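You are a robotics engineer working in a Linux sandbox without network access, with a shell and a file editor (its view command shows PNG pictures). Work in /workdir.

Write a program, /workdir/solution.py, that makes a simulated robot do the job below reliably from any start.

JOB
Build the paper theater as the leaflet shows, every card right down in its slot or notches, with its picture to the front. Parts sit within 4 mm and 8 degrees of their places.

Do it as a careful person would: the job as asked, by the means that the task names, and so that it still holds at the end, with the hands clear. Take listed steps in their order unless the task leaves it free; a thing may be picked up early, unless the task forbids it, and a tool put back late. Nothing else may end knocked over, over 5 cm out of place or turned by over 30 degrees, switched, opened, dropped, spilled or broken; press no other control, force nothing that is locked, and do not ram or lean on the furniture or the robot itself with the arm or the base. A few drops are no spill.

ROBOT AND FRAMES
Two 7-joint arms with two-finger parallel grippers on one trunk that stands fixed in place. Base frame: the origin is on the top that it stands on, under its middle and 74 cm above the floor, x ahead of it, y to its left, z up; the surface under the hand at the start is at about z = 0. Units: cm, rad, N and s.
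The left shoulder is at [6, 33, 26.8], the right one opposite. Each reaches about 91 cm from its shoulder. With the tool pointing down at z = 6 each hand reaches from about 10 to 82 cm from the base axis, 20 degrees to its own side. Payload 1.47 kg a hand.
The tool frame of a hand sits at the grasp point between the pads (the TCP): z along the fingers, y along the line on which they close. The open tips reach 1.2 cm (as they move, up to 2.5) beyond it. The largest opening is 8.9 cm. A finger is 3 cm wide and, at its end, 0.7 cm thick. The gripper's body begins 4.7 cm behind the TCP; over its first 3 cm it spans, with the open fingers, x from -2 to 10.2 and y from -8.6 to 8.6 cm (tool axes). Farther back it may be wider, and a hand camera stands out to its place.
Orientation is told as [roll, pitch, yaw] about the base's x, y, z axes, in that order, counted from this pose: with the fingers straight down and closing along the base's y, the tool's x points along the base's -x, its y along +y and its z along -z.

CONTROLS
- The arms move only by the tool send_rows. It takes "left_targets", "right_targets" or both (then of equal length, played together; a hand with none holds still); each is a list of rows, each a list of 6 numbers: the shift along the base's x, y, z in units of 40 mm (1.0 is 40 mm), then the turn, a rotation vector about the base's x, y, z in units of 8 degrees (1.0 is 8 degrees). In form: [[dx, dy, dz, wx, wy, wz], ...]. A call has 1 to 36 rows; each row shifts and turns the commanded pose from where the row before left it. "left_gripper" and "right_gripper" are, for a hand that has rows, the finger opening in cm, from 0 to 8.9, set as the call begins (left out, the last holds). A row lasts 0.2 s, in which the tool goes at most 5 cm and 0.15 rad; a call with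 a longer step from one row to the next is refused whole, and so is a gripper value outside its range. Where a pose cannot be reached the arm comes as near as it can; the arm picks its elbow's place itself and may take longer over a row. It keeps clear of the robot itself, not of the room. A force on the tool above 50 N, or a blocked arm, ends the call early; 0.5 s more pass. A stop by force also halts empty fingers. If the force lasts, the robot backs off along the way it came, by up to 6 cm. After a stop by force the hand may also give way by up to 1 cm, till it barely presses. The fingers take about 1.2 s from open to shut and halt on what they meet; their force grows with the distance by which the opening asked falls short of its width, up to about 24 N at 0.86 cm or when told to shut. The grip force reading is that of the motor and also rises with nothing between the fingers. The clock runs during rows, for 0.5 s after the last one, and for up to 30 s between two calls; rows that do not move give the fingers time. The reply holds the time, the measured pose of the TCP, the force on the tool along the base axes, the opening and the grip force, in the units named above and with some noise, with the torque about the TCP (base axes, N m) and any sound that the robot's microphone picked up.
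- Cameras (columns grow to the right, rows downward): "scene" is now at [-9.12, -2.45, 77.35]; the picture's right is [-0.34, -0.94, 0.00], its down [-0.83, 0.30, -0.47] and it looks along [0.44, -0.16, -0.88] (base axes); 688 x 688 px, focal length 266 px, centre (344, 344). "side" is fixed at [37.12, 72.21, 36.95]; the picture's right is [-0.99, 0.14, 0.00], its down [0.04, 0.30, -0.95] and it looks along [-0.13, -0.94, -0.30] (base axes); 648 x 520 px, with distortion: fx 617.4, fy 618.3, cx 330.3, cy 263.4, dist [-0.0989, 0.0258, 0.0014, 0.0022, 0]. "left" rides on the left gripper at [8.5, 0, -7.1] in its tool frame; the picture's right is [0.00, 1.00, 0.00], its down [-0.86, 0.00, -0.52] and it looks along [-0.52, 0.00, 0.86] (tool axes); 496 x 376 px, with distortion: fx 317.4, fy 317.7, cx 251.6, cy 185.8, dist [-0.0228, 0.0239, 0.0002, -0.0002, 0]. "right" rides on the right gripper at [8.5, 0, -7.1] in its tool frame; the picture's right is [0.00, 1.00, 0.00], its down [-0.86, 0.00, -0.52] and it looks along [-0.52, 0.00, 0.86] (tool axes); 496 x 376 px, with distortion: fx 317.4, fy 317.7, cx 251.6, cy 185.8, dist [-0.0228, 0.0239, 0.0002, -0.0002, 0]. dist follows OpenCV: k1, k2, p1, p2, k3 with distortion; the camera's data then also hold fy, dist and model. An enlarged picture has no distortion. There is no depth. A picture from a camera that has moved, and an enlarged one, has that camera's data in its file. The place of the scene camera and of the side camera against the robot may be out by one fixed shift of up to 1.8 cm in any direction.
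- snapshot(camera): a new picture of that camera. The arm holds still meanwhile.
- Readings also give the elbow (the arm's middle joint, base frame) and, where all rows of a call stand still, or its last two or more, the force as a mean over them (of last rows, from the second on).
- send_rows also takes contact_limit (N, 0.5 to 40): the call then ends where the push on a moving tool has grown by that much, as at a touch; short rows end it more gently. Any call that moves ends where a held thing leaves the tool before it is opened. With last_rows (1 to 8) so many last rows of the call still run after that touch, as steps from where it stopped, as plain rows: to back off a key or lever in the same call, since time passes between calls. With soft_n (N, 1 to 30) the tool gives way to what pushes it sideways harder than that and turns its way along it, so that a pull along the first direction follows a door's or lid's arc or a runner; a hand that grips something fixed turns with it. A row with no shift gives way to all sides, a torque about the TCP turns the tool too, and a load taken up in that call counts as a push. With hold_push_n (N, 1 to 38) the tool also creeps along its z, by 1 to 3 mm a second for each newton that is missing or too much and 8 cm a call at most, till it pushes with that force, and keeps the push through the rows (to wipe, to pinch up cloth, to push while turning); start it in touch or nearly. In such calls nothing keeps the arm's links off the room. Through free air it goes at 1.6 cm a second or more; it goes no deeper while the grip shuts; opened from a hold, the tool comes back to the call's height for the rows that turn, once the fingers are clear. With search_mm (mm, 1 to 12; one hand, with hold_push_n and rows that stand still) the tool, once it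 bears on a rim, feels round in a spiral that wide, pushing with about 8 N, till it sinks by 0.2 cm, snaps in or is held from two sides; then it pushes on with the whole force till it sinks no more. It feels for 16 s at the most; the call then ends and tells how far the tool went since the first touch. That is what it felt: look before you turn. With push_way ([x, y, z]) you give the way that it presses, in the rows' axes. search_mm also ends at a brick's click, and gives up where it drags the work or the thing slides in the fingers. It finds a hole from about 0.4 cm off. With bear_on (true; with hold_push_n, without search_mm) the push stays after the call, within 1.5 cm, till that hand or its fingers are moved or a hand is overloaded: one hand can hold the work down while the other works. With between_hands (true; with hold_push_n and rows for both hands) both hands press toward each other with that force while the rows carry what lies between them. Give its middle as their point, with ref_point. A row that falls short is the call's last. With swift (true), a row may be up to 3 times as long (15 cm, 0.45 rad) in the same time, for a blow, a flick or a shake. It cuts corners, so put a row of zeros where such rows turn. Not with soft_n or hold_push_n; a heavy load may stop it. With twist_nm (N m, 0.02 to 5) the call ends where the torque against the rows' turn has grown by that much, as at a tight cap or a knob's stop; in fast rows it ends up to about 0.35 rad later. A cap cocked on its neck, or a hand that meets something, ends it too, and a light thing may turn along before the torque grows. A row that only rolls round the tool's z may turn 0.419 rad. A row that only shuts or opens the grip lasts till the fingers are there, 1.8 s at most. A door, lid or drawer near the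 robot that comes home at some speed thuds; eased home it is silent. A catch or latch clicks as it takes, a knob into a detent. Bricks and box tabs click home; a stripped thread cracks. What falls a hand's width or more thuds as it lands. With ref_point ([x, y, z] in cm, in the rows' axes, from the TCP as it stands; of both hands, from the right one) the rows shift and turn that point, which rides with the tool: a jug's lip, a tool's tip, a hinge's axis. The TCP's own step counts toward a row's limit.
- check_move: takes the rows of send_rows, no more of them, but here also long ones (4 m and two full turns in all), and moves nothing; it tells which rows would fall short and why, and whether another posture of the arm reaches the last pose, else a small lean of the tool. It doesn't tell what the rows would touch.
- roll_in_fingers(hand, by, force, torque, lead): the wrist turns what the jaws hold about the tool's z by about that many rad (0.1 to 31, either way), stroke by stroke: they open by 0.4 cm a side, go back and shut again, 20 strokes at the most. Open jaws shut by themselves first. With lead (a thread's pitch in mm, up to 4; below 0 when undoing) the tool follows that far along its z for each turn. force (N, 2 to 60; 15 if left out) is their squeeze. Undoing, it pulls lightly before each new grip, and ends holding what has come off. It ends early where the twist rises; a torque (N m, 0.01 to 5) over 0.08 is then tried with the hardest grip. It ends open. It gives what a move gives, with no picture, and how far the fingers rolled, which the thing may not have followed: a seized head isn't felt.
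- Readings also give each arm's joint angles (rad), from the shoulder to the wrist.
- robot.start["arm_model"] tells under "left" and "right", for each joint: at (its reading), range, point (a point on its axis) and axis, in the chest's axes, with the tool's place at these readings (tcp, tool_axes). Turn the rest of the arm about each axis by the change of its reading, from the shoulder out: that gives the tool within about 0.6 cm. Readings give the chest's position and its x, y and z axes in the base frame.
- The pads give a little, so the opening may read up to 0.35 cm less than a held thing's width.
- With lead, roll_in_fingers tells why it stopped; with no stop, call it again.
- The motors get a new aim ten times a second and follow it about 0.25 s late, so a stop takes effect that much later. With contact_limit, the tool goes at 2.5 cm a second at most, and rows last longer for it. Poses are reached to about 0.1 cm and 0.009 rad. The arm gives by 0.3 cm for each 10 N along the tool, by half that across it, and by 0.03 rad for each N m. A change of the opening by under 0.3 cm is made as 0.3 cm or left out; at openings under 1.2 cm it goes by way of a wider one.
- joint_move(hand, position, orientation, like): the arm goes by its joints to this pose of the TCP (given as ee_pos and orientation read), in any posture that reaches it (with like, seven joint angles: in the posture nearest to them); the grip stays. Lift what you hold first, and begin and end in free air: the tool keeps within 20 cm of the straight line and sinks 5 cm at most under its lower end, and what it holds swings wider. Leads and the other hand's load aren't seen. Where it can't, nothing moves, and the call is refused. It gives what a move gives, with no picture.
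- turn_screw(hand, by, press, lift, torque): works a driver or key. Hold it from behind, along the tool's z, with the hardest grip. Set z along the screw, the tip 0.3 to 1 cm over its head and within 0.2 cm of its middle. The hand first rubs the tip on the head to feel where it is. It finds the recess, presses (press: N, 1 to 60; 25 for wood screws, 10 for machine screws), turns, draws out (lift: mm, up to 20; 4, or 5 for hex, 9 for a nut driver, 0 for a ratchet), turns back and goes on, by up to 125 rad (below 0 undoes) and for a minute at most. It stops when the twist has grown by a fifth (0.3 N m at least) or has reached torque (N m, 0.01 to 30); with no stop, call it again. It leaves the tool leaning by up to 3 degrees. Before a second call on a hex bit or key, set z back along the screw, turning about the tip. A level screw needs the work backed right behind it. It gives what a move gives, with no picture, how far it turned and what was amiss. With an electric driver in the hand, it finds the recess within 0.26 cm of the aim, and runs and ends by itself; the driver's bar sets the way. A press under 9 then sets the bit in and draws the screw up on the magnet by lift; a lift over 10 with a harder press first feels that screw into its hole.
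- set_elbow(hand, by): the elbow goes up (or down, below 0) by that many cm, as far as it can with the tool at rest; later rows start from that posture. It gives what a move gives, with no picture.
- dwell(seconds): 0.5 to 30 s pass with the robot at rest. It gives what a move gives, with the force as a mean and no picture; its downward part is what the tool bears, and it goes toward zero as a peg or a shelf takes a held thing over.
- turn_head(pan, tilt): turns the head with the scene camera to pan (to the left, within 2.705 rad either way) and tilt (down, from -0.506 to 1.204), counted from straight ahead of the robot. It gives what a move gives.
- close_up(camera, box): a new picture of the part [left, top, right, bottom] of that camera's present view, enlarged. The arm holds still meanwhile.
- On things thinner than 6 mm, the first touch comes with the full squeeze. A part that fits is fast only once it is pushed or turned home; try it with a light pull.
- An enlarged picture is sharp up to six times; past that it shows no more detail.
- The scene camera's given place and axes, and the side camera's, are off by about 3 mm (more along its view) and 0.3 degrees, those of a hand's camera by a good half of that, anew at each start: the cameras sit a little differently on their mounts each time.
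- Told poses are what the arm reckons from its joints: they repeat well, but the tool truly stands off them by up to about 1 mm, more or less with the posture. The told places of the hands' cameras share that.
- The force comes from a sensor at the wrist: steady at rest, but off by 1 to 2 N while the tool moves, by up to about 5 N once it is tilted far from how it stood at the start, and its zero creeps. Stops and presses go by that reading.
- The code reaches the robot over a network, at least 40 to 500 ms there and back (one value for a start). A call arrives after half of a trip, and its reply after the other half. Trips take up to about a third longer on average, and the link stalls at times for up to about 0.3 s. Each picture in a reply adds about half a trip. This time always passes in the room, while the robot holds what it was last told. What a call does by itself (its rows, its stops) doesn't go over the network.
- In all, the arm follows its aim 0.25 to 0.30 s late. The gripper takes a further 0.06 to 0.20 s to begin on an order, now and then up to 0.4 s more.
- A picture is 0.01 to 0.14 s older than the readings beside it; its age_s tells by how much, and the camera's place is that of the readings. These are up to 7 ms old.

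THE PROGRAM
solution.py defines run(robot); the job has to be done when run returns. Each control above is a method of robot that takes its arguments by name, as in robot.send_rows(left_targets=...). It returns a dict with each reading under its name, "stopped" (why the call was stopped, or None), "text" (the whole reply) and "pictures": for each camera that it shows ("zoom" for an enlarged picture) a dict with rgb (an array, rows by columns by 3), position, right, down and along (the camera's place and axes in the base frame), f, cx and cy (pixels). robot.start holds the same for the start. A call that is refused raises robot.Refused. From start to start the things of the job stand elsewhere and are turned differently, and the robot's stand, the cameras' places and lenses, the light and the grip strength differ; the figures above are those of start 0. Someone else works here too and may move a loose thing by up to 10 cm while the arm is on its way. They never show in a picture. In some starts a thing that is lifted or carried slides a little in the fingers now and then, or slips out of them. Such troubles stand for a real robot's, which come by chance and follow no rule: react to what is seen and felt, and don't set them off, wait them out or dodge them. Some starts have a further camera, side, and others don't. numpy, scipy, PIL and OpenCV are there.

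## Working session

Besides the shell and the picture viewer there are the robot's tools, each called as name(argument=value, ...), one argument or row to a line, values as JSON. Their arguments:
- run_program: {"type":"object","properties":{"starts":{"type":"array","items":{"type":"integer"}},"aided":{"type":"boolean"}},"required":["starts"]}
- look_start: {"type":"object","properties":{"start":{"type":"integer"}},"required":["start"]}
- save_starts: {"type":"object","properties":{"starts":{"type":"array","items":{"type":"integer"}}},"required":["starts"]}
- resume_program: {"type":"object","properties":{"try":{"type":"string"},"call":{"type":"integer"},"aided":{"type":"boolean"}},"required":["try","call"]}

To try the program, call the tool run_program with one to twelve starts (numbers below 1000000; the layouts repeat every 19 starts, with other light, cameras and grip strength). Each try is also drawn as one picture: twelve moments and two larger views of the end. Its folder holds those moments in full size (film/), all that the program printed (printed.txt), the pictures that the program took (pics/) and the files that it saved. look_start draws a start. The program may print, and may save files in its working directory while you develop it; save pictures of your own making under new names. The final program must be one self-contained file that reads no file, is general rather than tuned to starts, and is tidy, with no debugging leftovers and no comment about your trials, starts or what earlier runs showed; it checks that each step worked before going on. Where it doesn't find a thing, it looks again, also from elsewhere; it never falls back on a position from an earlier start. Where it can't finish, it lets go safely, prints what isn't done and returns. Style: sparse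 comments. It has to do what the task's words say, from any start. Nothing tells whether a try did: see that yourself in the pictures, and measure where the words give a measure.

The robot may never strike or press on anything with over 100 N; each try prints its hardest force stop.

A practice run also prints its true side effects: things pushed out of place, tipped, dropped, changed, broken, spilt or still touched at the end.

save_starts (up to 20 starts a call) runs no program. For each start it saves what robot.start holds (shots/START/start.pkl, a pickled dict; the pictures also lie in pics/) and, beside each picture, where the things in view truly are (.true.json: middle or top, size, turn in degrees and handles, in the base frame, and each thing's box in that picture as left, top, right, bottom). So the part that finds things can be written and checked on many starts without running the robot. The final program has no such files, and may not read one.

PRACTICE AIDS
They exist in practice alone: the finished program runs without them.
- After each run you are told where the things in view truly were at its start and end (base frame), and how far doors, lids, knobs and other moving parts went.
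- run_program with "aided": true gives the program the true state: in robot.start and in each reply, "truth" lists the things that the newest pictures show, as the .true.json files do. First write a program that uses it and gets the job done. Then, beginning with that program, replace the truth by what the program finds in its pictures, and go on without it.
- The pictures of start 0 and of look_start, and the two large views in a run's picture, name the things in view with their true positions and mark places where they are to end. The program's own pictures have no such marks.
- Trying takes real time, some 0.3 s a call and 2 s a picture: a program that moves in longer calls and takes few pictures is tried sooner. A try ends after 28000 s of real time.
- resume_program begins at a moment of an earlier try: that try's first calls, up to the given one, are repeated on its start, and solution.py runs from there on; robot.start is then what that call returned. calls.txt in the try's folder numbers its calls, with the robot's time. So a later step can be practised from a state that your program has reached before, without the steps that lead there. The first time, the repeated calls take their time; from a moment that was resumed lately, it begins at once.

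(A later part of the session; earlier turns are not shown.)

View /tmp/m6.png

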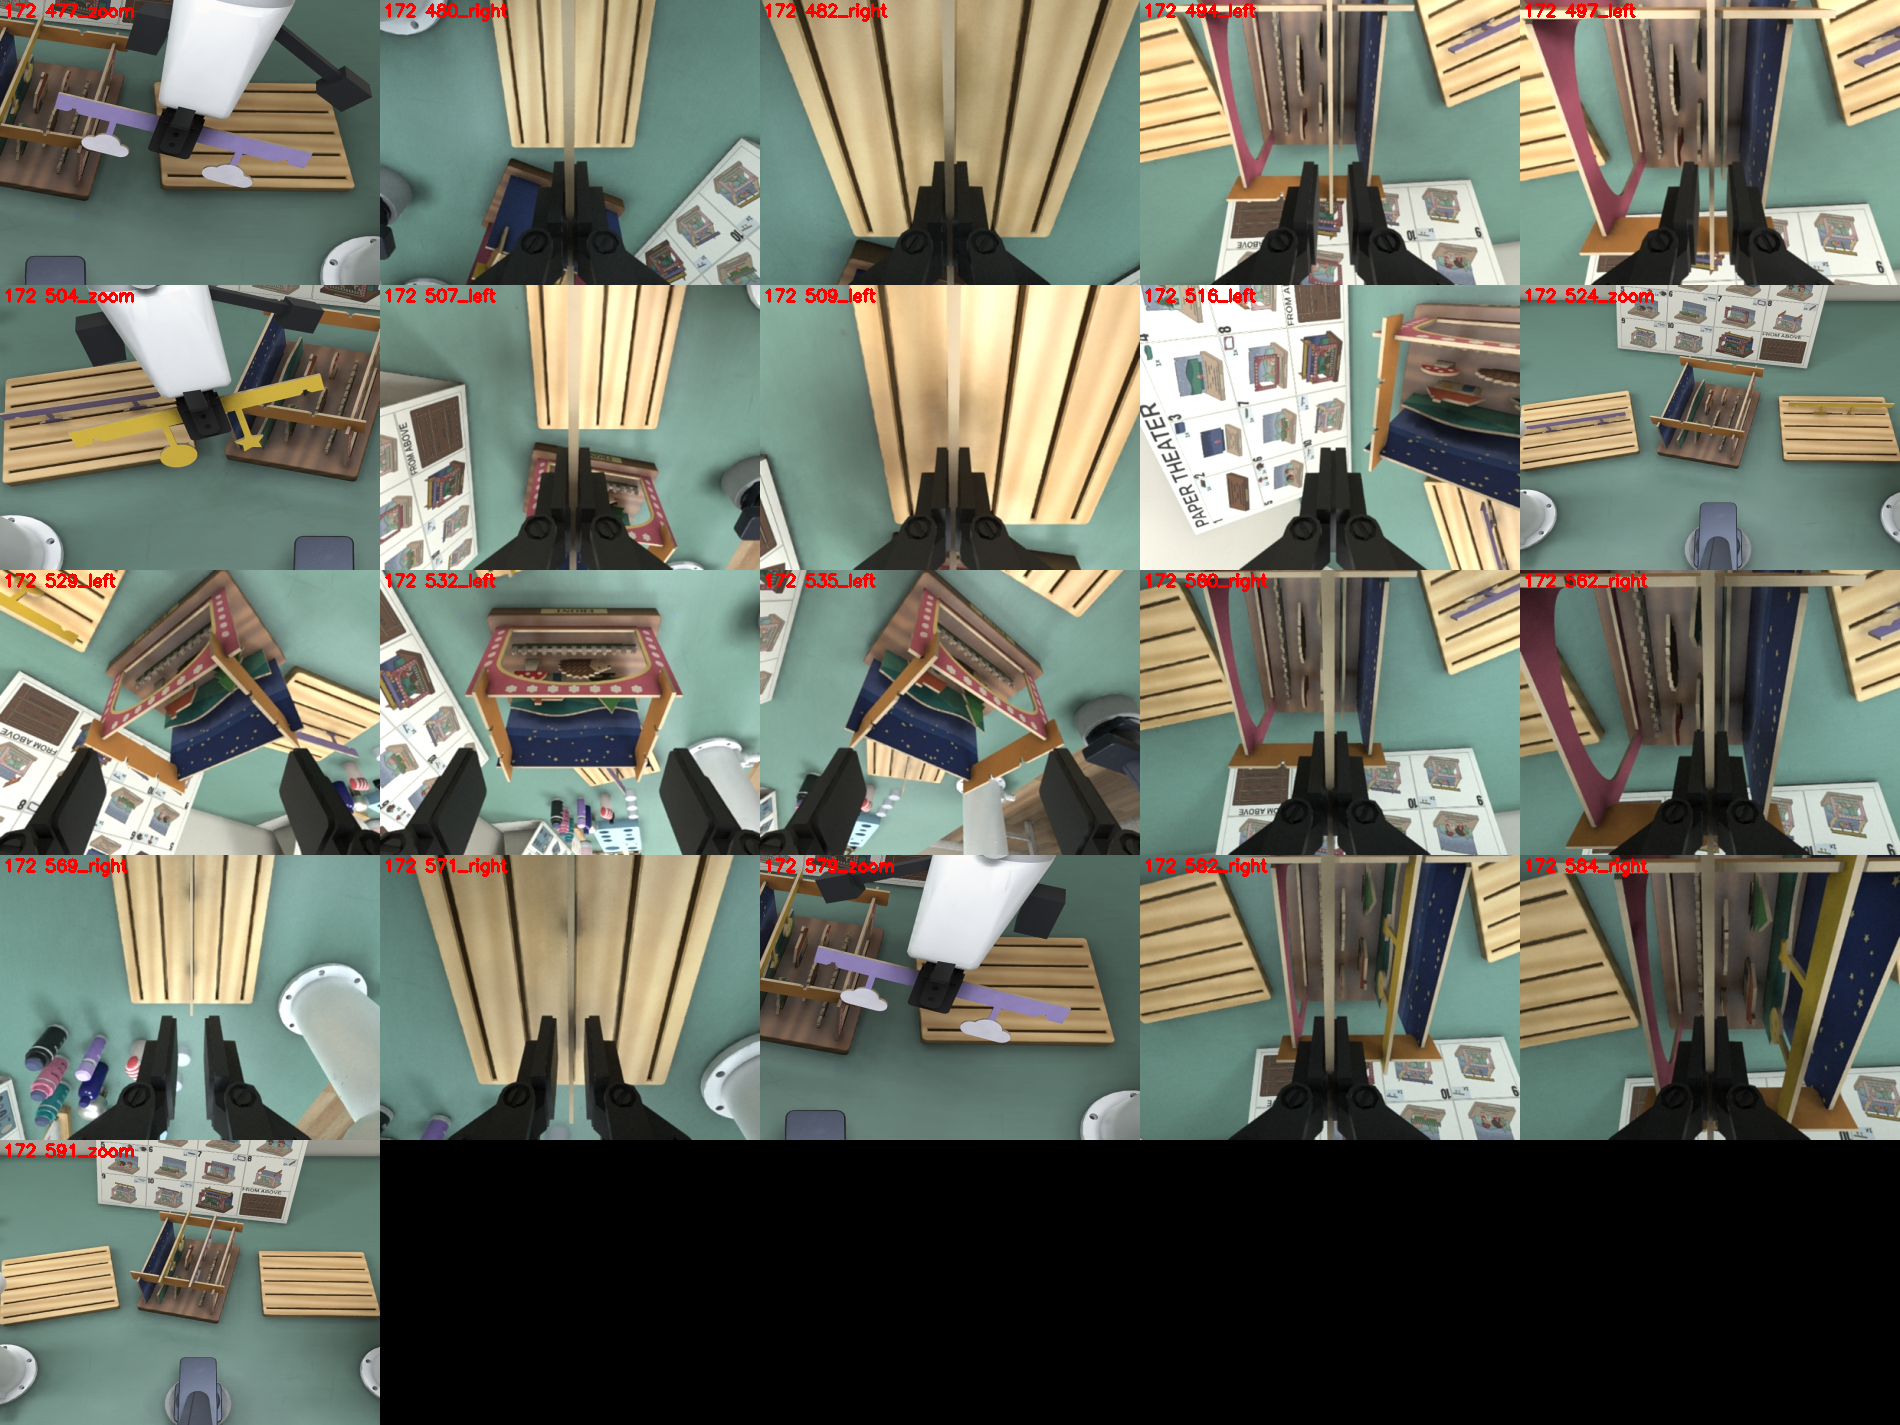

